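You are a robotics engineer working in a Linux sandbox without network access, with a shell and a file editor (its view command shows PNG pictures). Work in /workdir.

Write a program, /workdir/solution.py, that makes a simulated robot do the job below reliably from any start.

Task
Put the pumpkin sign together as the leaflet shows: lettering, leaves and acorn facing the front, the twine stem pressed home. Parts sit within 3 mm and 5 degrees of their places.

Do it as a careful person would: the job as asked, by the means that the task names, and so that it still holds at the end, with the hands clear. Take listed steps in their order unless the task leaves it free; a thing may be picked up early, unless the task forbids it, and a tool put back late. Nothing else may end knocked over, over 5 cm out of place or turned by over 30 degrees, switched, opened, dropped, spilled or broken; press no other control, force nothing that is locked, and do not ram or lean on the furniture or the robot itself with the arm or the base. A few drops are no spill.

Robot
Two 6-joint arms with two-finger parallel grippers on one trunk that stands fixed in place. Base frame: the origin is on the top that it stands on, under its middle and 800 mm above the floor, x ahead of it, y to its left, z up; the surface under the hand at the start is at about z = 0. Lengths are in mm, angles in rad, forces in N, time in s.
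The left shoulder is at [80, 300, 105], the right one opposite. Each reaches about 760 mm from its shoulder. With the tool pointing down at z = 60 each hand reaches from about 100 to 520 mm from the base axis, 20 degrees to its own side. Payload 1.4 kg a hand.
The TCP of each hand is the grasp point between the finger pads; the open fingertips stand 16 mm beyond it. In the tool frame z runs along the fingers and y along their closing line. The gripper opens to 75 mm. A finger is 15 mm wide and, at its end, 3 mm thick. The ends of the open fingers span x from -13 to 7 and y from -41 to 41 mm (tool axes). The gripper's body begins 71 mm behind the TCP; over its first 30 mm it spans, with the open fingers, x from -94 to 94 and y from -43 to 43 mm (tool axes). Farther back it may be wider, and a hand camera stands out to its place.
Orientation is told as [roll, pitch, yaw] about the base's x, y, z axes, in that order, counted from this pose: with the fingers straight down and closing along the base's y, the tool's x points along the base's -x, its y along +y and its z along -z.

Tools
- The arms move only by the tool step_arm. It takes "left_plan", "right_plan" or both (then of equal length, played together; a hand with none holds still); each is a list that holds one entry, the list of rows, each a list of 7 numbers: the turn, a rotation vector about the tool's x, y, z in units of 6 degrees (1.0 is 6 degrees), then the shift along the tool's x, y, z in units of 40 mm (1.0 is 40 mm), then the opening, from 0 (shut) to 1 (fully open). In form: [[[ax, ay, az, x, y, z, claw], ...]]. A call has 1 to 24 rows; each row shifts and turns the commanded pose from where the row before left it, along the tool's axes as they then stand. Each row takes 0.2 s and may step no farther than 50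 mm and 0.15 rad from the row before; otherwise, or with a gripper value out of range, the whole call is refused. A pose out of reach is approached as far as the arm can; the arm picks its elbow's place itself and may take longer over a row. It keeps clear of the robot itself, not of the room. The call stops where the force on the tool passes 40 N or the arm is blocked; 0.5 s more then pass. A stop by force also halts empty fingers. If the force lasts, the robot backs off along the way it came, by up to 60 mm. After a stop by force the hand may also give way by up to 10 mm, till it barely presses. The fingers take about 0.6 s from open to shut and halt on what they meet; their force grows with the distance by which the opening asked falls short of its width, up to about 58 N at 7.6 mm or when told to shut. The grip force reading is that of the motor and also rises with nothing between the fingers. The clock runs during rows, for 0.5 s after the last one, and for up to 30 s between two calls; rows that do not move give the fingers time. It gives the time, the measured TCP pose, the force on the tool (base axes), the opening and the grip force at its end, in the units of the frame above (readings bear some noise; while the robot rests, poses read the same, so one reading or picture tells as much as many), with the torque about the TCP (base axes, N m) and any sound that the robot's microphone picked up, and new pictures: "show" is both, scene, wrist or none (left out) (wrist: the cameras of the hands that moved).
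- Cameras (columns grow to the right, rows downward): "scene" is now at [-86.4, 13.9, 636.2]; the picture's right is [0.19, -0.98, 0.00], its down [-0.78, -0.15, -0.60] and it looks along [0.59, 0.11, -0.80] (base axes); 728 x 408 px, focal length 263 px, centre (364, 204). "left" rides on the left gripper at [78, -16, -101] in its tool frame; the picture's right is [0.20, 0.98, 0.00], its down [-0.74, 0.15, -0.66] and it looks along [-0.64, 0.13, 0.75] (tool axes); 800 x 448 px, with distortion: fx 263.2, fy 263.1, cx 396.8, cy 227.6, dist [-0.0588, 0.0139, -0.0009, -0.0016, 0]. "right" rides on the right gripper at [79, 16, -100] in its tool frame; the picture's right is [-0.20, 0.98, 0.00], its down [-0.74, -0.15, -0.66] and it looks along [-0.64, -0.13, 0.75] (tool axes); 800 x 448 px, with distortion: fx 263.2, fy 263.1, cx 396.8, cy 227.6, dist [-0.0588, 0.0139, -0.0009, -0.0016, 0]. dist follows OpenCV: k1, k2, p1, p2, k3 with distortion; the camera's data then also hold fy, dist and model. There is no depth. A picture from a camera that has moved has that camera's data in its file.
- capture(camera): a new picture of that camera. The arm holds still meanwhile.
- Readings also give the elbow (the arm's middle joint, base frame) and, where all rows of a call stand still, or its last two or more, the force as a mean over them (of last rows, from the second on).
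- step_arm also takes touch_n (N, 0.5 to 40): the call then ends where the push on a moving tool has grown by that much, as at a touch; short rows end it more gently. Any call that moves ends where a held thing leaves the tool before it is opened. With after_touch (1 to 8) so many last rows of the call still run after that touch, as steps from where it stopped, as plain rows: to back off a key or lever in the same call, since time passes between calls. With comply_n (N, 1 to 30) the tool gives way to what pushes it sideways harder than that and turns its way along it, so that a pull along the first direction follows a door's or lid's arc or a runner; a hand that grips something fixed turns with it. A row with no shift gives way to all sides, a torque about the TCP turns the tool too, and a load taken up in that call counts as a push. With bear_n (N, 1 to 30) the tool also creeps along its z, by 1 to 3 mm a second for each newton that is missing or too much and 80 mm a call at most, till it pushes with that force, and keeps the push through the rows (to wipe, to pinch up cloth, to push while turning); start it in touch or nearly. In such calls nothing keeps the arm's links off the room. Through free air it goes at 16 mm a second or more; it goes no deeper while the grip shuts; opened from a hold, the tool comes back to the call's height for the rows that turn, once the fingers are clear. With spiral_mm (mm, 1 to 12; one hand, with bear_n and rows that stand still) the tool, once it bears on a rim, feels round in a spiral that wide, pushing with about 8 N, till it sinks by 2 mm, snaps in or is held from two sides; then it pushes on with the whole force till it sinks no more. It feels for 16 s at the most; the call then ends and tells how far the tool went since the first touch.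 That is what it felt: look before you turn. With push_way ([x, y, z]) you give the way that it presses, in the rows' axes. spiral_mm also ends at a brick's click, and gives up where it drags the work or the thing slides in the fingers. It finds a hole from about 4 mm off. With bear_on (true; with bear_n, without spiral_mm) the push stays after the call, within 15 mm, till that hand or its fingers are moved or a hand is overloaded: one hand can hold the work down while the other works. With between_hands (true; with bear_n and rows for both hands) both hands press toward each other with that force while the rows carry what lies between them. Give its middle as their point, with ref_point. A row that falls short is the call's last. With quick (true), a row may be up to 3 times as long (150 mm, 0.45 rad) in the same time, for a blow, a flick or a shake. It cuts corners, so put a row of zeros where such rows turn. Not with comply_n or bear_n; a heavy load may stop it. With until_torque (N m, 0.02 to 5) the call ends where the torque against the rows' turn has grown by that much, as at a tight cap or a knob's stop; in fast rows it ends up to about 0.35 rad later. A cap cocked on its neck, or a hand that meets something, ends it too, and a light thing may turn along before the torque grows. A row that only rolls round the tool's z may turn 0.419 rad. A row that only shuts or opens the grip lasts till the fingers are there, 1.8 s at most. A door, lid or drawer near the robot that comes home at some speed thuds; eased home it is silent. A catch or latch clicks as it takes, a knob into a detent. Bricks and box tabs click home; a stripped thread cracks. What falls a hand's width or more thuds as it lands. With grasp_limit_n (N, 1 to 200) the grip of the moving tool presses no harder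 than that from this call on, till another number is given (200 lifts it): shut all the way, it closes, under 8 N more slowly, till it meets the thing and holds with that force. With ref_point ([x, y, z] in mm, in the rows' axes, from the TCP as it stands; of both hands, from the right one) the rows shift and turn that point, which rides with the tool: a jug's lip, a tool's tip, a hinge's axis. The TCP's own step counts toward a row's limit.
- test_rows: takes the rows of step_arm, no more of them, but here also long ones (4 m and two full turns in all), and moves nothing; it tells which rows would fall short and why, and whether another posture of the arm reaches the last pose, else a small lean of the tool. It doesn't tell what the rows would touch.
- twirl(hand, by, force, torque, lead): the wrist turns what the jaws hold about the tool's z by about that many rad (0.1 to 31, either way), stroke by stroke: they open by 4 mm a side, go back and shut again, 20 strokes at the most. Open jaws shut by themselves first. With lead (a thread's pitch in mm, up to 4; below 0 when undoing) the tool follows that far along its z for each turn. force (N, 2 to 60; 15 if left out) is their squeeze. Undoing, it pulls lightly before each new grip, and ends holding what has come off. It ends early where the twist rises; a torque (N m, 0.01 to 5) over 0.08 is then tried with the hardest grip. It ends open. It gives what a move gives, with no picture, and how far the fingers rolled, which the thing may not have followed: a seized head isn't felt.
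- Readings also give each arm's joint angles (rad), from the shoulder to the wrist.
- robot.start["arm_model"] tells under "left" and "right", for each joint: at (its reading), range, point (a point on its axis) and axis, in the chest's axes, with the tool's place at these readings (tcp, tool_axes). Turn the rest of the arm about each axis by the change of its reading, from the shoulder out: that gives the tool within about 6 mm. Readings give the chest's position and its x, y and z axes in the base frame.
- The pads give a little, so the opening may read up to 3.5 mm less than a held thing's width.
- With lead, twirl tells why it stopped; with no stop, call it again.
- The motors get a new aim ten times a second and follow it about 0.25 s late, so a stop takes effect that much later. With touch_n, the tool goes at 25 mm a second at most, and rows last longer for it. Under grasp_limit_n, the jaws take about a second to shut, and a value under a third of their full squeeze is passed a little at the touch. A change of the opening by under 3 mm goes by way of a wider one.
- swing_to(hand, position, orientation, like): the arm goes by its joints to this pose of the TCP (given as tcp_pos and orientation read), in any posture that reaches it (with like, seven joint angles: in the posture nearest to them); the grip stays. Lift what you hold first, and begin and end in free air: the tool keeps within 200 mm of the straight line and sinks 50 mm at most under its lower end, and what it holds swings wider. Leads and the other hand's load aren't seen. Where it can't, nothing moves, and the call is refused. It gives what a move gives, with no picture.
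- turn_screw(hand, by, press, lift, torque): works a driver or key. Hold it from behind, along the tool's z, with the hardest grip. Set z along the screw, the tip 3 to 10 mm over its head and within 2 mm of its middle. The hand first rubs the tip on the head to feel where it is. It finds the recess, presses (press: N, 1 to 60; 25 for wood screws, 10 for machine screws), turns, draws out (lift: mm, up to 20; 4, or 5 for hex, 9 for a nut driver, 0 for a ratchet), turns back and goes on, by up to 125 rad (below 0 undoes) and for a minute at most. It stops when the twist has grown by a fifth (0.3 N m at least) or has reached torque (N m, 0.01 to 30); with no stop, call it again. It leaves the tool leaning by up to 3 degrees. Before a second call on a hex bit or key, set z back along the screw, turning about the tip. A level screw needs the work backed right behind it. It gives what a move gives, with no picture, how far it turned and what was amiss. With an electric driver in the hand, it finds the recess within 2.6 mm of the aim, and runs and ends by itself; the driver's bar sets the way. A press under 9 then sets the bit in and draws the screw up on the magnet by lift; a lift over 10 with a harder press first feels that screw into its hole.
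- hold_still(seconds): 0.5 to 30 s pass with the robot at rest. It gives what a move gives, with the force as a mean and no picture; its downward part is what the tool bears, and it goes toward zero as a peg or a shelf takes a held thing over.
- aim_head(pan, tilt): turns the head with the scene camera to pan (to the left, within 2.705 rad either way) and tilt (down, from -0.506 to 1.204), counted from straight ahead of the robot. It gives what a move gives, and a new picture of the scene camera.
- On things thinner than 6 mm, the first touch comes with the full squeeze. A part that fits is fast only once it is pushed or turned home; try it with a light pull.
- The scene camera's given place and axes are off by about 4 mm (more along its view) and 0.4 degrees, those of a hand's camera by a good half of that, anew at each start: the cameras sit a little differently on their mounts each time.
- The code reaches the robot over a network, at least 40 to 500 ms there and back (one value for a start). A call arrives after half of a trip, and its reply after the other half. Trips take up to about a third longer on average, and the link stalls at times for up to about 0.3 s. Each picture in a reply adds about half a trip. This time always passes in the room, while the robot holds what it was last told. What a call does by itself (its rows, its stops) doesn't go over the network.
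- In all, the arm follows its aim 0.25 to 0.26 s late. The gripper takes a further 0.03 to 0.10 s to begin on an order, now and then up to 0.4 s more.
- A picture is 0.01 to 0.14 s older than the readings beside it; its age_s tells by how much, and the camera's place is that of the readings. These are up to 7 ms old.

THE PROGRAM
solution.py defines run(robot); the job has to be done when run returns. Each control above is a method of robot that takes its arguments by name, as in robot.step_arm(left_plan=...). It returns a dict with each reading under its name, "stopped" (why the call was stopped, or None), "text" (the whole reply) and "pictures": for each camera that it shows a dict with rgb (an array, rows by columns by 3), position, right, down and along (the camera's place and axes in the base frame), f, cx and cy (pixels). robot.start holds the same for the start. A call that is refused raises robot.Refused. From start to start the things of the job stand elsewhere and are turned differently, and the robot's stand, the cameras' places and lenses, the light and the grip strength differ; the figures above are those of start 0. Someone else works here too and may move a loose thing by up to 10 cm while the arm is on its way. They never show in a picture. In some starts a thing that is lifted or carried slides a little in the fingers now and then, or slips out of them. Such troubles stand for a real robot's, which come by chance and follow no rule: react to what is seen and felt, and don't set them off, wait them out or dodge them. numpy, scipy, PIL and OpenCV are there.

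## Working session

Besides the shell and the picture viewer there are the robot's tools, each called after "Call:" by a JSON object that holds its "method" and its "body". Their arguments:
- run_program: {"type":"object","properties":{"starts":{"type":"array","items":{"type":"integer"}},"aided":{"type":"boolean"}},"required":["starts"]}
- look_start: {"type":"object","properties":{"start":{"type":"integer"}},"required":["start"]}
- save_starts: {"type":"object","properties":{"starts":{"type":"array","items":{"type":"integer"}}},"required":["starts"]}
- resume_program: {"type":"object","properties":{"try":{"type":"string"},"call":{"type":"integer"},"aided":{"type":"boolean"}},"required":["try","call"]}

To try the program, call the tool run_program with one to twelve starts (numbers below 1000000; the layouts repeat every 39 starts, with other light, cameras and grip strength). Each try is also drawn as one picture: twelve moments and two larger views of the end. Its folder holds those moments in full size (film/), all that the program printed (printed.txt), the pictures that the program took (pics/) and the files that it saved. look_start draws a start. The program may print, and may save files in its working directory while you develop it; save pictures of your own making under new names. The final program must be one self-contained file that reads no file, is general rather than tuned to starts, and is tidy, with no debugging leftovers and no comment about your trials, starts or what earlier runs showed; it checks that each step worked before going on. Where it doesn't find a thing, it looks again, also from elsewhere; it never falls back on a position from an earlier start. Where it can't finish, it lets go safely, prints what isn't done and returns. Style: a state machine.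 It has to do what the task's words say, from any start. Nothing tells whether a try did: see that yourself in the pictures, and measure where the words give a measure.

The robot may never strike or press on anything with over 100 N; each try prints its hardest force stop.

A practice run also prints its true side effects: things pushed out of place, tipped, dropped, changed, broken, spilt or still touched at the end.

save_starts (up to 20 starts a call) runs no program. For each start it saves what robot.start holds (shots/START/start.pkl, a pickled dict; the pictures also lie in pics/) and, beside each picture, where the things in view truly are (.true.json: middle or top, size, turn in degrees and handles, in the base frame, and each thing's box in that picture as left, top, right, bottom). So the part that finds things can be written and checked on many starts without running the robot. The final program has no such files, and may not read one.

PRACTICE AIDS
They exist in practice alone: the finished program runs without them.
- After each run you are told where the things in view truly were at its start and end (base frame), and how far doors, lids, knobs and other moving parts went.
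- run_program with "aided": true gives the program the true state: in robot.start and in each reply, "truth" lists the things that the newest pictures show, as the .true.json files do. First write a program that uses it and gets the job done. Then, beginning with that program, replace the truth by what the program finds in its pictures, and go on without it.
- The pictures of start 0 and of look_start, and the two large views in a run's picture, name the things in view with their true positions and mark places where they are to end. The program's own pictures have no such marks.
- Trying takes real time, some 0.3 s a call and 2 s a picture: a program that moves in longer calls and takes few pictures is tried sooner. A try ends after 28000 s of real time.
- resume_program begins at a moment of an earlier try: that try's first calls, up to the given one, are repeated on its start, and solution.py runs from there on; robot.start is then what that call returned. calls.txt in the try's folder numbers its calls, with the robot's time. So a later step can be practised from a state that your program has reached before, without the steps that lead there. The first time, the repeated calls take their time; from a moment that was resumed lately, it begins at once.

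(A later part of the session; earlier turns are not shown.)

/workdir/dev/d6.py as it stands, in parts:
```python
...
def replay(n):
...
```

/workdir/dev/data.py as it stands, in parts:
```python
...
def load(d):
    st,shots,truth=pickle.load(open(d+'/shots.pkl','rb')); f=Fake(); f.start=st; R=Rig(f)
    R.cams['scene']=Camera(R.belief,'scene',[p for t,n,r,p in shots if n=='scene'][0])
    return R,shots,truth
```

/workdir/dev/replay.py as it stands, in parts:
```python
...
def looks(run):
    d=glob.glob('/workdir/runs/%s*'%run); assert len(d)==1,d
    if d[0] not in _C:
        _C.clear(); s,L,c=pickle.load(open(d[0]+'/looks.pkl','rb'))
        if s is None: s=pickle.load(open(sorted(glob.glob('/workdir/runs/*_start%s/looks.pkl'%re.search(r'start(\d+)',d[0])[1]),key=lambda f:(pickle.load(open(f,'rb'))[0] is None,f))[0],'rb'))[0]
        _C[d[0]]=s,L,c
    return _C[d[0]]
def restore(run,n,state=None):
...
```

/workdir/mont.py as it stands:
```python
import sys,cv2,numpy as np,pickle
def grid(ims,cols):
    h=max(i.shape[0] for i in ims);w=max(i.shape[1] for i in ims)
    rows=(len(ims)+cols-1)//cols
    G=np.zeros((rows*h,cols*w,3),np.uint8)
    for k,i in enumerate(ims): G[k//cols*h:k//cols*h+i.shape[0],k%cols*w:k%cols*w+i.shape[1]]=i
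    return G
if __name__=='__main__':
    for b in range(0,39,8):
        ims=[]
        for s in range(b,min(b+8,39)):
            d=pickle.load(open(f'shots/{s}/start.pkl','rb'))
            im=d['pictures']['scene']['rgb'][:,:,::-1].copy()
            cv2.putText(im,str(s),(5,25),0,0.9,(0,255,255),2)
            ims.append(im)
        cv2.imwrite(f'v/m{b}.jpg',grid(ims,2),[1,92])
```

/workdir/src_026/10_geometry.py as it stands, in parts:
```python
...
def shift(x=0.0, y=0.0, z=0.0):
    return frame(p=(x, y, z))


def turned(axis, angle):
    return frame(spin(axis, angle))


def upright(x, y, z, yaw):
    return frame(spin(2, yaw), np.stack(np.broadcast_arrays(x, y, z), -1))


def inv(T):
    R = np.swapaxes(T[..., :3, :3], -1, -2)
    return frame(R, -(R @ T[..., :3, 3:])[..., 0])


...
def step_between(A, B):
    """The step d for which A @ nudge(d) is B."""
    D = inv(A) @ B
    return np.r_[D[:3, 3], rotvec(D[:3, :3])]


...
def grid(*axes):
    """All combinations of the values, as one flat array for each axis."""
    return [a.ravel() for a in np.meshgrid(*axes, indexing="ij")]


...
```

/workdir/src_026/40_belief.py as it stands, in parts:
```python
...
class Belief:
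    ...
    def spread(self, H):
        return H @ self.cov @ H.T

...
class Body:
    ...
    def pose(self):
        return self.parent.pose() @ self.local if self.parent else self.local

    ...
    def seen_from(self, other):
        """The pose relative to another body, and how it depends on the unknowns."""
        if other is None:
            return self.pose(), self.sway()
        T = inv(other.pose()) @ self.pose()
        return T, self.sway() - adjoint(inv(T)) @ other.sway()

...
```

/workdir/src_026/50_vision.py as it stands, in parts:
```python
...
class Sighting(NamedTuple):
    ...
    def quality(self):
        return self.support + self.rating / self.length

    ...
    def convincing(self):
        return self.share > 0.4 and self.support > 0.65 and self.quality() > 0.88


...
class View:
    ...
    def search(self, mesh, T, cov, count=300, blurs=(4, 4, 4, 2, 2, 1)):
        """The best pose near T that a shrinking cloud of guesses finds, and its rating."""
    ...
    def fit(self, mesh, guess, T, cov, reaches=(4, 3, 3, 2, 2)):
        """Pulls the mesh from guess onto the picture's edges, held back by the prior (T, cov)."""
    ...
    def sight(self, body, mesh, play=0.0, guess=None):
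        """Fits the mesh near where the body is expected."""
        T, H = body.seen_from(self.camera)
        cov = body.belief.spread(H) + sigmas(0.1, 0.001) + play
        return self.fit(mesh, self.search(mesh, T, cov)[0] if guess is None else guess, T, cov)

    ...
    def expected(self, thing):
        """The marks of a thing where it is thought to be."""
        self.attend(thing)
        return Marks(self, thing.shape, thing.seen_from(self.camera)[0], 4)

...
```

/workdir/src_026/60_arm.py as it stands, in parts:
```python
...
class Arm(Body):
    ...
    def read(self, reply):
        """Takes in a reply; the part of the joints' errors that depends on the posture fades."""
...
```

View /workdir/v/a.jpg

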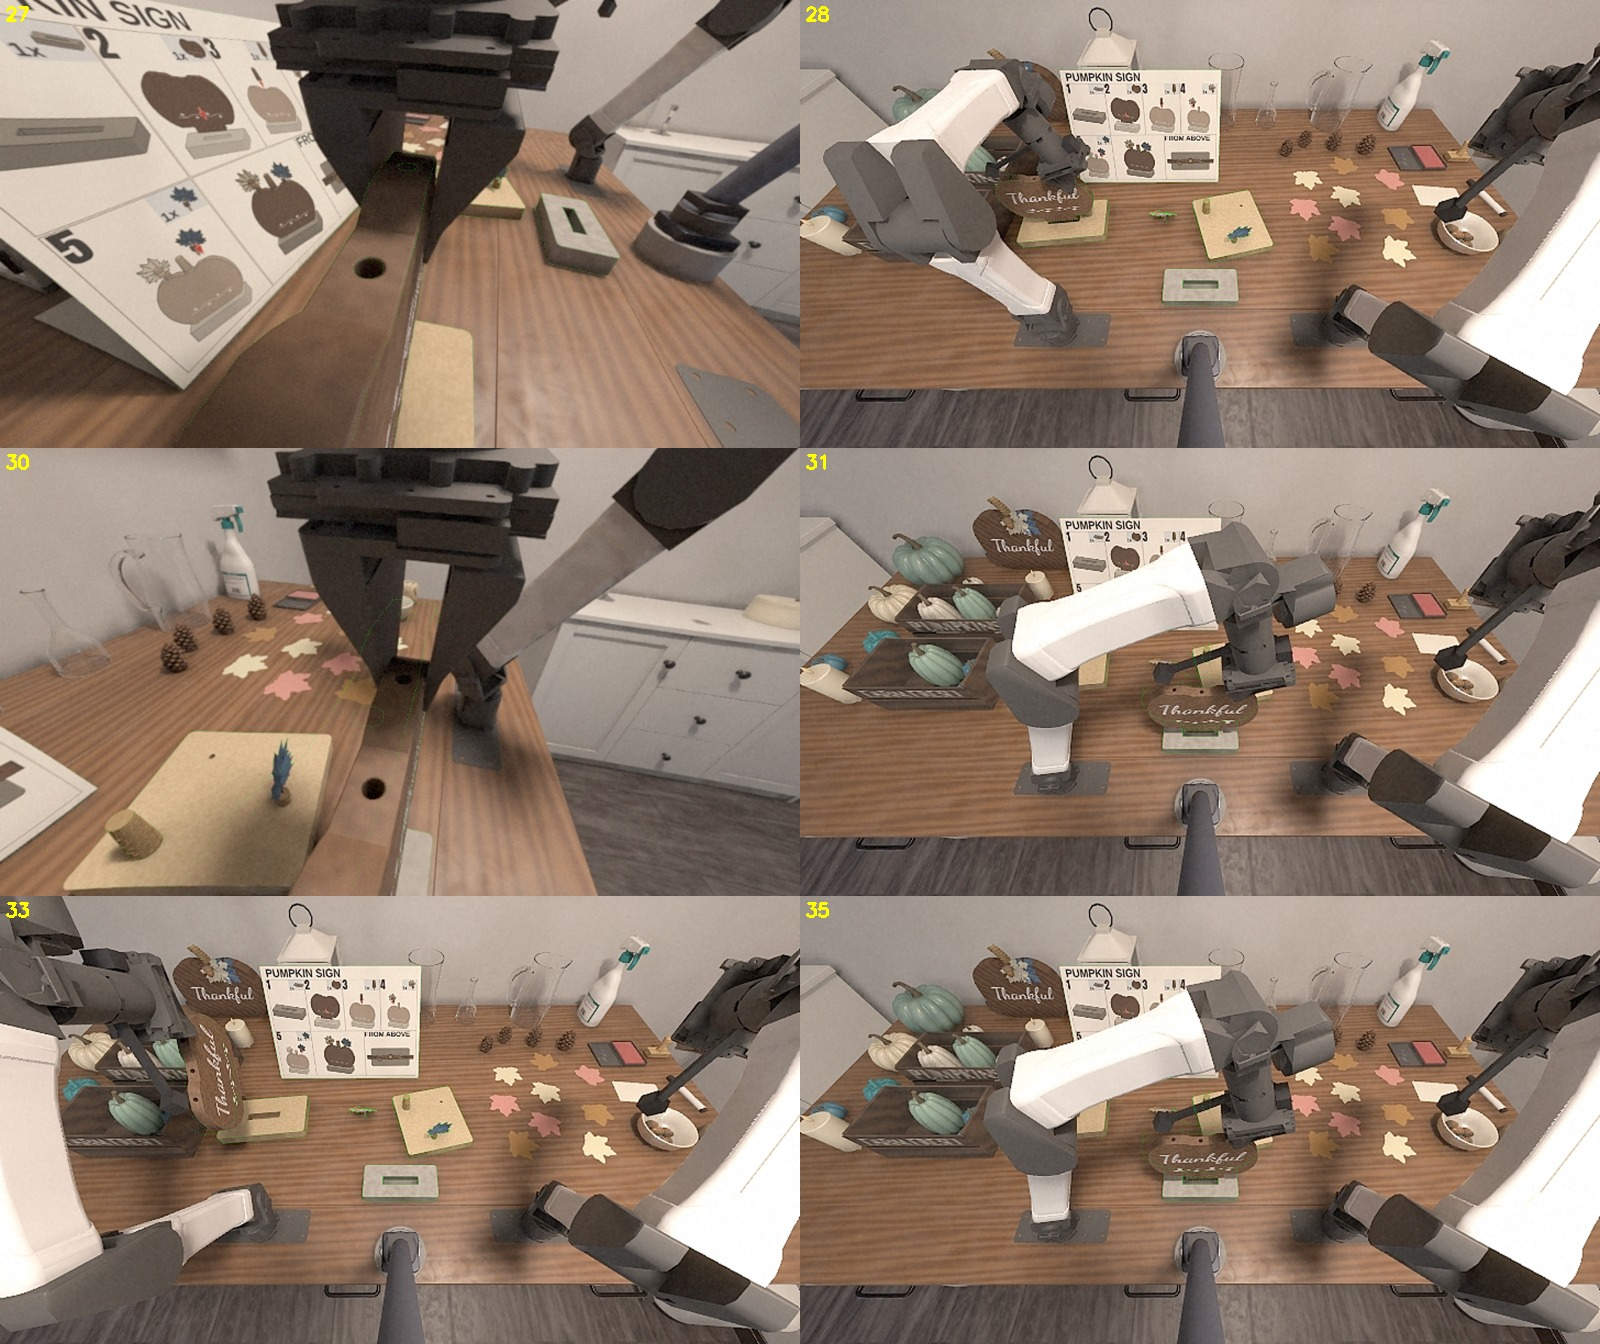

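```bash
cd /workdir; cat dev/replay.py; cat > dev/t1.py <<'E'
exec(open('/workdir/dev/replay.py').read())
run='026_start166'
j0,_,_=restore(run,27); L0=j0.board.local; P0=j0.board.pose()
for n in 59,61,63,65:
    j,_,_=restore(run,n); L=j.board.local
    print(n,'tool in board frame',inv(L0)[:3,3],inv(L)[:3,3],np.degrees(step_between(L0,L)[3:]),step_between(L0,L)[:3])
E
python dev/t1.py; grep -h "regain" runs/02[3-6]*/log.txt | wc -l;  grep "regain" runs/02[3-6]*/log.txt | grep -v 026_start166 | cut -c6-140 | head -40
```

```text
exec(open('/workdir/dev/common.py').read())
import re
def log(*a): os.environ.get("V") and print(*a)
def checkpoint(*a): pass
class Fake:
    Refused=Exception
    def __init__(s,start): s.start=start
_C={}
def looks(run):
    d=glob.glob('/workdir/runs/%s*'%run); assert len(d)==1,d
    if d[0] not in _C:
        _C.clear(); s,L,c=pickle.load(open(d[0]+'/looks.pkl','rb'))
        if s is None: s=pickle.load(open(sorted(glob.glob('/workdir/runs/*_start%s/looks.pkl'%re.search(r'start(\d+)',d[0])[1]),key=lambda f:(pickle.load(open(f,'rb'))[0] is None,f))[0],'rb'))[0]
        _C[d[0]]=s,L,c
    return _C[d[0]]
def restore(run,n,state=None):
    start,L,calls=looks(run); s=L[n]; job=Job(Fake(start)); B=job.eyes.belief
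    pic=dict(s['pic'],rgb=cv2.imdecode(s['jpg'],1)); st=L[state] if state is not None else s
    while len(B.cov)<len(s['cov']): job.eyes.head=Camera(B,'scene',pic if s['cam']=='scene' else start['pictures']['scene'])
    B.cov=s['cov'].astype(float); B.cov+=np.eye(len(B.cov))*1e-9
    for a,(an,of,sn,w) in zip(job.arms,s['arms']): a.angles,a.offsets,a.stance,a.width=an,of,sn,w
    for a,(b,t,e) in zip(job.arms,s.get('mounts',())): a.kinematics.base,a.kinematics.tilt,a.effort=b,t,e
    by={a.name:a for a in job.arms}|job.things
    for k,(kn,p,loc,play) in st['things'].items():
        t=job.things[k]; t.known,t.parent,t.local,t.play=kn,by.get(p),loc,play
        if isinstance(t.parent,Arm): t.parent.load=t
    cam=job.eyes.head if s['cam']=='scene' else job.eyes.hands[by[s['cam']]]
    cam.local=s['camlocal']; view=View(cam,pic,job.room); cam.wood=s['wood']; cam.note_wood=lambda x:None; view=View(cam,pic,job.room)
    return job,view,pic['rgb']
import io,zlib
def ck(run,call):
    f=glob.glob('/workdir/runs/%s*/ck%d_*.bin'%(run,call))[0]
    u=pickle.Unpickler(io.BytesIO(zlib.decompress(open(f,'rb').read()))); u.persistent_load=lambda k:None if k=='robot' else globals()[k]
    return u.load()[0]
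59 tool in board frame [ 60.255  -0.105 121.891] [ 61.72   -1.309 155.442] [-0.162  6.538  0.399] [-18.768   0.284 -25.514]
61 tool in board frame [ 60.255  -0.105 121.891] [ 61.584  -1.041 155.566] [-0.133  6.559  0.372] [-18.7     0.126 -25.623]
63 tool in board frame [ 60.255  -0.105 121.891] [ 61.515  -0.938 155.63 ] [-0.124  6.517  0.359] [-18.529   0.064 -25.752]
65 tool in board frame [ 60.255  -0.105 121.891] [ 61.475  -0.832 155.645] [-0.132  6.459  0.355] [-18.34   -0.057 -25.852]
136
023_start117/log.txt:  90 195    regain board 0.53 0.62 0.6 [19.39  6.32 -4.9   0.03 -0.17 -0.01]
023_start117/log.txt: 336 554    regain acorn spray 0.59 0.67 0.82 [-1.62 -0.24  1.2  -0.01 -0.04  0.01]
023_start118/log.txt: 108 252    regain board 0.58 0.68 0.52 [57.64 -5.06  0.81 -0.03 -0.48 -0.06]
023_start118/log.txt: 473 894    regain leaf spray 0.69 0.72 0.87 [-4.76  0.57 -2.16 -0.    0.1  -0.03]
023_start118/log.txt: 478 903    regain leaf spray 0.66 0.73 0.38 [-33.42  -4.06  76.18  -0.1    1.75  -0.01]
023_start119/log.txt: 421 781    regain acorn spray 0.81 0.9 0.92 [-0.08 -1.78 -0.33 -0.07 -0.01  0.05]
023_start120/log.txt: 344 556    regain acorn spray 0.72 0.75 0.91 [-0.1  -0.52  0.23 -0.02 -0.02  0.02]
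023_start120/log.txt: 348 560    regain acorn spray 0.61 0.66 0.52 [20.08 -1.21 95.7  -0.06 -2.04  0.03]
023_start120/log.txt: 413 653    regain leaf spray 0.59 0.56 0.67 [-14.67  -2.47   9.27   0.01   0.27   0.1 ]
023_start121/log.txt:  61 131    regain acorn spray 0.26 0.28 0.99 [-3.97  2.22  2.65  0.23  0.3   0.  ]
023_start121/log.txt:  65 143    regain acorn spray 0.27 0.18 0.99 [ 7.21 -2.81  3.87  0.28  0.43 -0.07]
023_start121/log.txt: 311 464    regain acorn spray 0.54 0.42 0.78 [ 1.33  5.83  2.69 -1.56  0.58  0.16]
023_start121/log.txt: 315 468    regain acorn spray 0.47 0.34 0.98 [ 1.45  4.48 -3.03 -0.12  0.01  0.11]
023_start121/log.txt: 319 472    regain acorn spray 0.62 0.52 0.98 [-0.3   0.12 -0.03 -0.01 -0.03  0.  ]
023_start121/log.txt: 344 506    regain acorn spray 0.73 0.73 0.9 [ 0.37 -0.3  -0.18 -0.02 -0.01  0.04]
023_start121/log.txt: 348 511    regain acorn spray 0.61 0.64 0.46 [17.06 -1.12 98.17  0.   -2.01 -0.01]
023_start121/log.txt: 355 517    regain acorn spray 0.65 0.68 0.51 [ 0.31 -0.91 -0.27 -0.02 -0.    0.02]
023_start121/log.txt: 356 517    regain acorn spray 0.48 0.52 0.41 [30.89 -0.03 87.33 -0.03 -1.77  0.01]
023_start121/log.txt: 428 609    regain leaf spray 0.61 0.6 0.78 [-1.01  1.1   1.42  0.01  0.06 -0.06]
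023_start121/log.txt: 432 617    regain leaf spray 0.64 0.73 0.76 [-0.48  1.52  1.69  0.01  0.02 -0.02]
023_start122/log.txt: 520 942    regain leaf spray 0.53 0.54 0.77 [-4.13  2.41 -1.4   0.02 -0.04 -0.03]
023_start122/log.txt: 525 947    regain leaf spray 0.49 0.42 0.52 [-37.28  -2.57  33.99   0.02   0.94   0.11]
023_start124/log.txt: 346 597    regain acorn spray 0.89 1.2 0.97 [ 0.85 -1.09  0.91  0.5   0.55 -0.05]
023_start125/log.txt: 532 757    regain leaf spray 0.73 0.87 0.86 [ 1.38  0.57 -1.18  0.01 -0.04 -0.01]
023_start125/log.txt: 540 769    regain leaf spray 0.47 0.5 0.44 [-39.29   5.69  68.31  -0.14   1.58  -0.21]
023_start125/log.txt: 546 776    regain leaf spray 0.64 0.67 0.87 [ 3.3   0.64 -4.66 -0.   -0.13 -0.02]
023_start126/log.txt: 332 512    regain acorn spray 0.77 0.87 0.39 [29.07  0.72 88.69 -0.1  -1.84  0.08]
023_start126/log.txt: 398 608    regain leaf spray 0.52 0.46 0.52 [-42.3    7.56  41.44   0.26   1.12   0.01]
023_start128/log.txt: 434 623    regain leaf spray 0.52 0.53 0.51 [-34.21   8.3   43.76   0.14   1.05  -0.05]
023_start128/log.txt: 447 636    regain leaf spray 0.62 0.66 0.67 [-18.99   3.3   12.68   0.09   0.48  -0.01]
023_start128/log.txt: 452 641    regain leaf spray 0.6 0.65 0.66 [-22.91   3.75  12.27   0.1    0.49   0.  ]
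023_start132/log.txt: 460 699    regain leaf spray 0.66 0.7 0.87 [-1.61 -0.08 -0.45 -0.01  0.11 -0.05]
023_start132/log.txt: 467 709    regain leaf spray 0.65 0.64 0.41 [-29.49  -3.08  79.9   -0.12   1.78  -0.01]
023_start132/log.txt: 477 720    regain leaf spray 0.59 0.57 0.75 [-26.43  -1.8   12.63   0.04   0.54   0.1 ]
024_start130/log.txt: 451 797    regain leaf spray 0.56 0.59 0.79 [-12.06  -2.4    2.83   0.08   0.19   0.14]
024_start130/log.txt: 459 809    regain leaf spray 0.6 0.63 0.69 [-26.75  -3.87  13.59   0.07   0.49   0.15]
024_start133/log.txt: 105 215    regain board 0.74 0.89 0.59 [ 4.27  1.47 -2.08  0.01 -0.03 -0.  ]
024_start133/log.txt: 120 236    regain board 0.49 0.56 0.56 [-22.51   7.22  -3.4    0.06   0.17   0.06]
024_start133/log.txt: 134 249    regain board 0.38 0.37 0.58 [132.72   0.05 107.89   0.06  -1.35  -0.05]
024_start133/log.txt: 492 765    regain leaf spray 0.71 0.75 0.88 [-5.11 -0.3  -1.54 -0.01  0.15  0.01]
```

```bash
cd /workdir; cat > dev/t2.py <<'E'
exec(open('/workdir/dev/replay.py').read())
for d in sorted(glob.glob('/workdir/runs/02[3-6]_*')):
    try: s,L,c=pickle.load(open(d+'/looks.pkl','rb'))
    except Exception as e: continue
    out=[]
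    for name in 'foot','board','stem','acorn spray','leaf spray':
        first=None;last=None;par=None
        for st in L+[None]:
            p=st and st['things'][name][1]
            if p!=par and first is not None:
                dd=step_between(inv(first),inv(last))
                if np.linalg.norm(dd[:3])>5 or np.linalg.norm(dd[3:])>0.2: out.append('%s %s %.0f°'%(name[:5],dd[:3].round(0),np.degrees(dd[4])))
                first=None
            par=p
            if p in('left','right'):
                last=st['things'][name][2]
                if first is None: first=last
    print(d[-12:],' | '.join(out),flush=True)
E
python dev/t2.py
```

```text
023_start117 board [-14.  -0. -16.] 2° | acorn [-3.  2.  0.] 12°
023_start118 
023_start119 
023_start120 board [ 4.  1. -5.] -2°
023_start121 
023_start122 
023_start123 
023_start124 acorn [-8. -1.  4.] 43°
023_start125 
023_start126 
023_start128 
023_start132 
024_start129 
024_start130 
024_start131 
024_start133 board [-7.  0. -4.] 2°
024_start134 
024_start135 
024_start137 
024_start138 
024_start139 
024_start140 foot [-1.  0. -6.] 1°
024_start141 
024_start142 board [-4.  0. -6.] -0°
025_start127 
025_start136 
025_start143 
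025_start144 
025_start145 
025_start146 
025_start147 
025_start148 
025_start149 board [-3. -0. -5.] 1°
025_start150 
025_start151 
025_start152 
026_start153 foot [-2. -0. -9.] 1°
026_start154 
026_start155 
026_start160 
026_start162 board [-11.   0. -14.] -1°
026_start166 board [-11.  -1. -32.] -7°
026_start171 
026_start175 board [-4. -1.  4.] -5°
026_start176 
026_start181 
026_start189 leaf  [ 4.  2. -2.] -12°
026_start190 
```

```bash
cd /workdir; cat > dev/t2.py <<'E'
exec(open('/workdir/dev/replay.py').read())
for run,name in ('023_start117','board'),('026_start162','board'),('026_start175','board'),('024_start133','board'),('024_start142','board'),('025_start149','board'),('026_start153','foot'):
    s,L,c=looks(run); first=None; o=[]
    for n,st in enumerate(L):
        if st['things'][name][1] in('left','right'):
            last=st['things'][name][2]
            if first is None: first=last; o.append('tool at %s'%inv(last)[:3,3].round(0))
            d=inv(last)[:3,3]-inv(first)[:3,3]
            if len(o)<14: o.append('%d%s:%.0f,%.0f'%(n,st['cam'][0],d[0],d[2]))
    print(run,' '.join(o))
E
python dev/t2.py
```

```text
023_start117 tool at [ -0.  -0. 136.] 20l:0,0 21s:2,10 22l:2,13 23s:2,13 24s:2,13 25l:2,14 26s:2,14 27r:2,14 28s:2,14 29r:2,14 30l:2,14 31r:4,21 32l:2,21
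026_start162 tool at [  0.  -0. 136.] 25r:0,0 26s:-1,11 27r:-1,11 28s:-1,12 29s:-1,13 30r:-1,18 31s:-1,18 32l:-1,17 33s:-1,17 34l:-1,17 35r:-1,18 36l:-1,18 37r:-1,18
026_start175 tool at [ 60.   1. 136.] 28r:0,0 29s:1,-2 30s:1,-2 31r:-3,2 32s:-2,2 33l:-2,2 34s:-2,2 35l:-2,2 36r:-2,2 37l:-2,2 38r:-2,2 39l:-2,2 40r:-3,2
024_start133 tool at [ -4.  -1. 136.] 21l:0,0 22s:0,-0 23s:0,-0 24l:1,2 25s:1,2 26r:1,2 27s:1,2 28r:1,2 29l:1,2 30r:1,2 31l:1,2 32r:1,2 33l:1,2
024_start142 tool at [  1.  -0. 135.] 21r:0,0 22s:0,0 23s:0,0 24r:0,0 25s:0,0 26l:0,0 27s:0,0 28l:0,0 29r:0,0 30l:0,0 31r:0,0 32l:0,0 33r:0,0
025_start149 tool at [ 15.  -0. 136.] 21l:0,0 22s:0,3 23l:0,5 24s:0,5 25s:-0,5 26l:-0,6 27s:-0,6 28r:-0,6 29s:-0,6 30r:-0,6 31l:-0,6 32r:-0,6 33l:-0,6
026_start153 tool at [ 1. 24. 30.] 22l:0,0 23l:2,9
```

```bash
cd /workdir; cat dev/common.py | head -30; cat > dev/t3.py <<'E'
exec(open('/workdir/dev/replay.py').read())
import time
run='026_start166'
good=restore(run,63)[0].board.local
for n in 30,31,33,34,35,37,38,39,41,43,45,47,49,51,52,53,54,55,57:
    job,view,rgb=restore(run,n,n-1); b=job.board; arm=b.parent
    marks=view.expected(b); sh,ln=marks.share,len(marks.places)
    old=view.sight(b,b.shape)
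    b.local=good; m=view.expected(b); s=view.sight(b,b.shape)
    print(n,view.camera.name,'old share %.2f n %d q %.2f/%.2f | true share %.2f sup %.2f q %.2f'%(sh,ln,old.support,old.quality(),m.share,s.support,s.quality()))
E
python dev/t3.py
```

```text
import sys,os,pickle,json,glob,time
os.environ.setdefault('OMP_NUM_THREADS','1');os.environ.setdefault('OPENBLAS_NUM_THREADS','1')
sys.path.insert(0,'/workdir')
for _f in sorted(glob.glob('/workdir/src/*.py')): exec(compile(open(_f).read(),_f,'exec'))
from mont import grid as grid_
np.set_printoptions(suppress=True,linewidth=170,precision=3)
def cam_T(p): return frame(Rotation.from_matrix(np.c_[p['right'],p['down'],p['along']]).as_matrix(),p['position'])
def read_T(r,h): return frame(Rotation.from_euler('xyz',r[h+'_orientation']).as_matrix()@FINGERS_DOWN,r[h+'_tcp_pos'])
def Km(p): return np.array([[p['f'],0,p['cx']],[0,p.get('fy',p['f']),p['cy']],[0,0,1.]])
def proj_raw(p,P):
    x=P[...,0]/P[...,2];y=P[...,1]/P[...,2];k1,k2,p1,p2,_=p.get('dist',np.zeros(5));r=x*x+y*y;s=1+k1*r+k2*r*r
    return np.stack([(x*s+2*p1*x*y+p2*(r+2*x*x))*p['f']+p['cx'],(y*s+p1*(r+2*y*y)+2*p2*x*y)*p.get('fy',p['f'])+p['cy']],-1)
def ortho(p,Tcam,Tplane,xr,yr,res):
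    u,v=np.meshgrid(np.arange(xr[0],xr[1],res),np.arange(yr[1],yr[0],-res))
    P=carry(inv(Tcam)@Tplane,np.c_[u.ravel(),v.ravel(),0*u.ravel()]); uv=proj_raw(p,P).astype('f4'); uv[P[:,2]<10]=-9
    uv=uv.reshape(u.shape+(2,)); return cv2.remap(p['rgb'],uv[...,0],uv[...,1],cv2.INTER_CUBIC)
def gam(im,g=.7): return (255*(np.clip(im,0,255)/255.)**g).astype('uint8')
def save(im,n='a'): cv2.imwrite(f'/workdir/v/{n}.jpg',np.ascontiguousarray(im[:,:,::-1]),[1,92])
def draw(view,rgb,things,z=2,crop=None,size=None,flip=True):
    im=cv2.resize(gam(rgb),None,fx=z,fy=z,interpolation=cv2.INTER_CUBIC); c=view.camera
    for t in things:
        if isinstance(t,tuple): mesh,T=t
        else:
            if not t.known: continue
            view.attend(t); mesh,T=t.shape,t.seen_from(c)[0]
        m=Marks(view,mesh,T,2.5/min(z,2)*1.5)
        for u in (c.project(carry(T,m.places))+.5)*z-.5: cv2.circle(im,(int(round(u[0])),int(round(u[1]))),1 if z>2 else 0,(0,255,0),-1)
    if crop is not None:
        u=np.clip(c.project(carry(inv(c.pose()),crop))*z,np.array(size)/2,np.array(im.shape[1::-1])-np.array(size)/2); im=cv2.getRectSubPix(im,size,(float(int(u[0])),float(int(u[1]))))
    return np.ascontiguousarray(im[::-1,::-1]) if flip and c.parent else im
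30 left old share 0.47 n 221 q 0.28/0.14 | true share 0.44 sup 0.42 q 0.53
31 scene old share 0.60 n 62 q 0.38/0.28 | true share 0.72 sup 0.45 q 0.38
33 scene old share 0.67 n 60 q 0.45/0.32 | true share 0.79 sup 0.38 q 0.25
34 left old share 0.47 n 221 q 0.33/0.22 | true share 0.44 sup 0.42 q 0.44
35 scene old share 0.59 n 61 q 0.39/0.31 | true share 0.69 sup 0.45 q 0.32
37 scene old share 0.67 n 60 q 0.43/0.30 | true share 0.78 sup 0.45 q 0.31
38 left old share 0.47 n 221 q 0.27/0.12 | true share 0.44 sup 0.46 q 0.49
39 scene old share 0.59 n 60 q 0.36/0.26 | true share 0.71 sup 0.33 q 0.21
41 scene old share 0.67 n 59 q 0.50/0.35 | true share 0.79 sup 0.30 q 0.12
43 scene old share 0.60 n 61 q 0.35/0.23 | true share 0.70 sup 0.39 q 0.27
45 scene old share 0.65 n 57 q 0.49/0.33 | true share 0.79 sup 0.39 q 0.27
47 scene old share 0.59 n 60 q 0.36/0.23 | true share 0.70 sup 0.40 q 0.28
49 scene old share 0.65 n 58 q 0.36/0.28 | true share 0.78 sup 0.73 q 0.83
51 scene old share 0.58 n 59 q 0.46/0.39 | true share 0.70 sup 0.84 q 1.00
52 right old share 0.32 n 93 q 0.14/-0.06 | true share 0.42 sup 0.82 q 1.03
53 right old share 0.61 n 135 q 0.20/0.05 | true share 0.56 sup 0.82 q 0.98
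54 right old share 0.33 n 75 q 0.56/0.61 | true share 0.30 sup 0.10 q -0.06
55 scene old share 0.57 n 54 q 0.36/0.29 | true share 0.57 sup 0.51 q 0.60
57 left old share 0.47 n 194 q 0.40/0.36 | true share 0.45 sup 0.78 q 0.99
```

```bash
cd /workdir; cat > dev/t3.py <<'E'
exec(open('/workdir/dev/replay.py').read())
import time
def regain2(self,thing,mul=1):
    arm, shape = thing.parent, thing.shape
    tool = arm.seen_from(self.camera)[0]
    cov = thing.belief.spread(thing.seen_from(self.camera)[1]) + mul*thing.play
    swing, fall = grid(np.arange(-2,3)/8, np.arange(0,41,7))
    seeds = tool @ shift(z=8) @ turned(1, swing) @ shift(z=-8) @ thing.local @ upright(0,0,-fall,0*fall)
    seeds = sorted(seeds, key=lambda T: -self.search(shape, T, cov, 100, (4, 4))[1])[:4]
    best = max((self.fit(shape, self.search(shape, T, cov)[0], T, cov) for T in seeds), key=lambda each: each.rating)
    return best, step_between(inv(thing.local), inv(best.pose)@tool), (inv(best.pose)@tool)[:3,3]
run='026_start166'
for n in 30,31,33,34,35,37,38,39,41,43,45,47,49,51,52,53,54,55,57:
    job,view,rgb=restore(run,n,n-1); b=job.board; arm=b.parent
    view.expected(b); t0=time.time(); s,d,p=regain2(view,b)
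    print(n,view.camera.name,'sup %.2f q %.2f share %.2f'%(s.support,s.quality(),s.share),p.round(0),np.degrees(d[3:]).round(0),'%.1fs'%(time.time()-t0))
E
python dev/t3.py
```

```text
30 left sup 0.83 q 1.07 share 0.50 [ 58.  -0. 151.] [ 4.  4. -1.] 0.7s
31 scene sup 0.94 q 1.14 share 0.74 [ 58.  -0. 151.] [0. 2. 1.] 0.6s
33 scene sup 0.95 q 1.13 share 0.80 [ 60.   1. 152.] [-0.  2.  0.] 0.6s
34 left sup 0.87 q 1.13 share 0.47 [ 60.  -0. 154.] [-0.  5.  0.] 0.7s
35 scene sup 0.95 q 1.17 share 0.76 [ 60.  -0. 155.] [0. 4. 0.] 0.6s
37 scene sup 0.91 q 1.12 share 0.84 [ 61.   0. 156.] [-0.  6. -0.] 0.6s
38 left sup 0.87 q 1.12 share 0.50 [ 62.  -0. 157.] [-0. 13. -0.] 0.7s
39 scene sup 0.95 q 1.15 share 0.81 [ 62.   0. 157.] [ 0. 12.  0.] 0.6s
41 scene sup 0.95 q 1.17 share 0.87 [ 62.   1. 158.] [-0.  9. -0.] 0.6s
43 scene sup 0.94 q 1.14 share 0.81 [ 62.   0. 157.] [0. 8. 0.] 0.6s
45 scene sup 0.96 q 1.19 share 0.84 [ 62.   1. 157.] [-0.  7.  0.] 0.6s
47 scene sup 0.95 q 1.14 share 0.78 [ 62.   1. 155.] [0. 6. 0.] 0.6s
49 scene sup 0.91 q 1.08 share 0.81 [ 61.   0. 157.] [ 0. -4.  0.] 0.6s
51 scene sup 0.94 q 1.12 share 0.76 [ 62.  -0. 156.] [ 0. -4.  1.] 0.6s
52 right sup 0.88 q 1.10 share 0.43 [ 62.   1. 155.] [ 0. -7.  0.] 0.6s
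53 right sup 0.83 q 1.01 share 0.56 [ 61.  -1. 155.] [-0. -7.  0.] 0.6s
54 right sup 0.70 q 0.81 share 0.34 [ 61.  -0. 135.] [ 1. -3.  1.] 0.6s
55 scene sup 0.96 q 1.14 share 0.61 [ 62.  -1. 149.] [ 1. -7.  1.] 0.6s
57 left sup 0.81 q 1.03 share 0.44 [ 61.  -0. 156.] [-1. -1. -1.] 0.6s
```

```bash
cd /workdir; cat > dev/t3.py <<'E'
exec(open('/workdir/dev/replay.py').read())
import time
def regain2(self,thing,mul,seeds):
    arm, shape = thing.parent, thing.shape
    tool = arm.seen_from(self.camera)[0]
    cov = thing.belief.spread(thing.seen_from(self.camera)[1]) + mul*thing.play
    swing, aside, fall = seeds
    seeds = tool @ shift(z=8) @ turned(1, swing) @ shift(z=-8) @ thing.local @ upright(aside,0,-fall,0*fall)
    seeds = sorted(seeds, key=lambda T: -self.search(shape, T, cov, 100, (4, 4))[1])[:3]
    best = max((self.fit(shape, self.search(shape, T, cov)[0], T, cov) for T in seeds), key=lambda each: each.rating)
    return best, inv(tool)@best.pose
run='026_start166'; rng=np.random.default_rng(0)
A=grid(np.arange(-2,3)/8, [0], np.arange(0,41,7))
V={'a1':(1,grid(np.arange(-4,5)/8, (-12,0,12), np.arange(0,43,7))),'b1':(1,grid(np.arange(-2,3)/4, (-12,0,12), np.arange(0,41,10))),'b3':(3,grid(np.arange(-2,3)/4, (-12,0,12), np.arange(0,41,10)))}
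R={k:[] for k in V}; TT={k:0 for k in V}
for n in 30,31,33,34,35,39,49,52,53,55,57:
    job,view,rgb=restore(run,n,n-1); b=job.board; arm=b.parent
    view.expected(b); s,true=regain2(view,b,1,A)
    for rep in range(4):
        b.local=shift(z=8)@turned(1,rng.uniform(-.3,.3))@shift(z=-8)@true@shift(rng.uniform(-12,12),0,rng.uniform(5,38))
        for k,(mul,seeds) in V.items():
            t0=time.time(); s,L=regain2(view,b,mul,seeds); TT[k]+=time.time()-t0
            e=np.linalg.norm(step_between(true,L)[:3]); R[k].append((view.camera.name[0],s.convincing(),e))
for k,r in R.items():
    print(k,'%.1fs'%(TT[k]/len(r)),' '.join('%s%s%.0f'%(c,'+' if ok else '-',e) for c,ok,e in r))
E
python dev/t3.py
```

```text
a1 1.5s l+7 l+0 l+7 l+7 s+1 s+2 s+1 s+0 s+4 s+0 s+4 s+4 l+0 l+0 l+0 l+4 s+2 s+3 s+2 s+2 s+5 s+2 s+1 s+0 s+1 s-40 s+1 s+1 r+0 r+0 r+0 r+0 r+0 r+0 r+0 r+0 s+3 s+2 s+2 s+1 l+4 l+1 l+1 l+0
b1 0.7s l+0 l+0 l+7 l+1 s+0 s+1 s+2 s+5 s+0 s+1 s+0 s+3 l+0 l+1 l+1 l+0 s+1 s+3 s+1 s+1 s+6 s+3 s-17 s+2 s+1 s+1 s+4 s+1 r+0 r+0 r+0 r+0 r+0 r+0 r+0 r+0 s+1 s+1 s+5 s+1 l+5 l+5 l+1 l+0
b3 0.7s l+7 l-18 l+0 l+7 s+0 s+1 s+1 s+1 s+0 s+2 s+3 s+1 l+0 l+1 l+11 l+1 s+2 s+3 s+3 s+1 s+1 s+2 s+6 s+1 s-41 s+0 s-44 s-40 r+0 r+0 r+0 r+0 r+0 r+0 r+0 r+0 s+4 s+3 s+3 s+1 l+0 l+8 l+5 l+0
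```

```bash
cd /workdir; ls dev; cat dev/build.sh dev/ed.py; ls runs/026_start175 | head -30; ls runs/026_start166 | grep ck | head -20; grep -l RESUME dev/*
```

```text
acorn.npy
blue.npy
board.npy
build.sh
c1.py
c2.py
c3.py
calls.py
collect.py
common.py
d1.py
d2.py
d3.py
d4.py
d5.py
d6.py
d7.py
d8.py
data.py
e1.py
e2.py
e3.py
e4.py
e5.py
e6.py
e7.py
e8.py
e9.py
ed.py
errfit.py
ex1.py
ex2.py
ex3.py
ex4.py
ex5.py
f1.py
f2.py
finger.npy
fr1.py
fr2.py
fr3.py
g1.py
g2.py
g3.py
g4.py
harness.py
kin0.py
lay.py
letters.npy
m1.py
p1.py
probe_tail.py
r1.py
r2.py
r3.py
r4.py
r5.py
r6.py
r7.py
r8.py
r9.py
raw.py
replay.py
sfm.py
shapefit.py
shotsheet.py
show.py
show17.py
simlift.py
src_v1
st1.py
t1.py
t2.py
t3.py
t4.py
t5.py
t6.py
t7.py
t8.py
t9.py
tail.py
v1.py
v2.py
v3.py
w1.py
w2.py
cd /workdir; cat src/*.py dev/tail.py > solution.py
if [ -n "$1" ]; then f=$(ls runs/$1*/ck$2_*.bin | head -1); echo $f; echo "RESUME='$(base64 -w0 $f)'" >> solution.py; fi
python -c "import solution"
def sub(f,a,b,n=1):
    import glob
    f=glob.glob('/workdir/src/%s*'%f)[0] if f[0].isdigit() else f
    s=open(f).read(); assert s.count(a)>=1,(f,a); assert n==0 or s.count(a)==1,('many',f,a); open(f,'w').write(s.replace(a,b))
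calls.txt
ck0_wake.bin
ck111_choose.bin
ck111_fetch.bin
ck145_deliver.bin
ck145_insert.bin
ck35_choose.bin
ck35_lay_out.bin
ck35_move_aside.bin
ck464_recover.bin
ck475_choose.bin
ck475_deliver.bin
ck475_insert.bin
ck555_press.bin
ck571_release.bin
ck578_adjust.bin
ck578_choose.bin
ck583_choose.bin
ck583_fetch.bin
ck606_deliver.bin
ck606_insert.bin
ck63_deliver.bin
ck640_press.bin
ck652_release.bin
ck659_choose.bin
ck659_fetch.bin
ck670_recover.bin
ck674_choose.bin
ck674_fetch.bin
ck678_move_aside.bin
ck0_wake.bin
ck114_deliver.bin
ck114_insert.bin
ck122_recover.bin
ck131_choose.bin
ck131_deliver.bin
ck131_insert.bin
ck142_recover.bin
ck150_choose.bin
ck150_deliver.bin
ck150_insert.bin
ck160_recover.bin
ck168_choose.bin
ck168_deliver.bin
ck168_insert.bin
ck178_recover.bin
ck187_choose.bin
ck187_deliver.bin
ck187_insert.bin
ck198_recover.bin
dev/build.sh
dev/tail.pygrep: dev/src_v1: Is a directory
```

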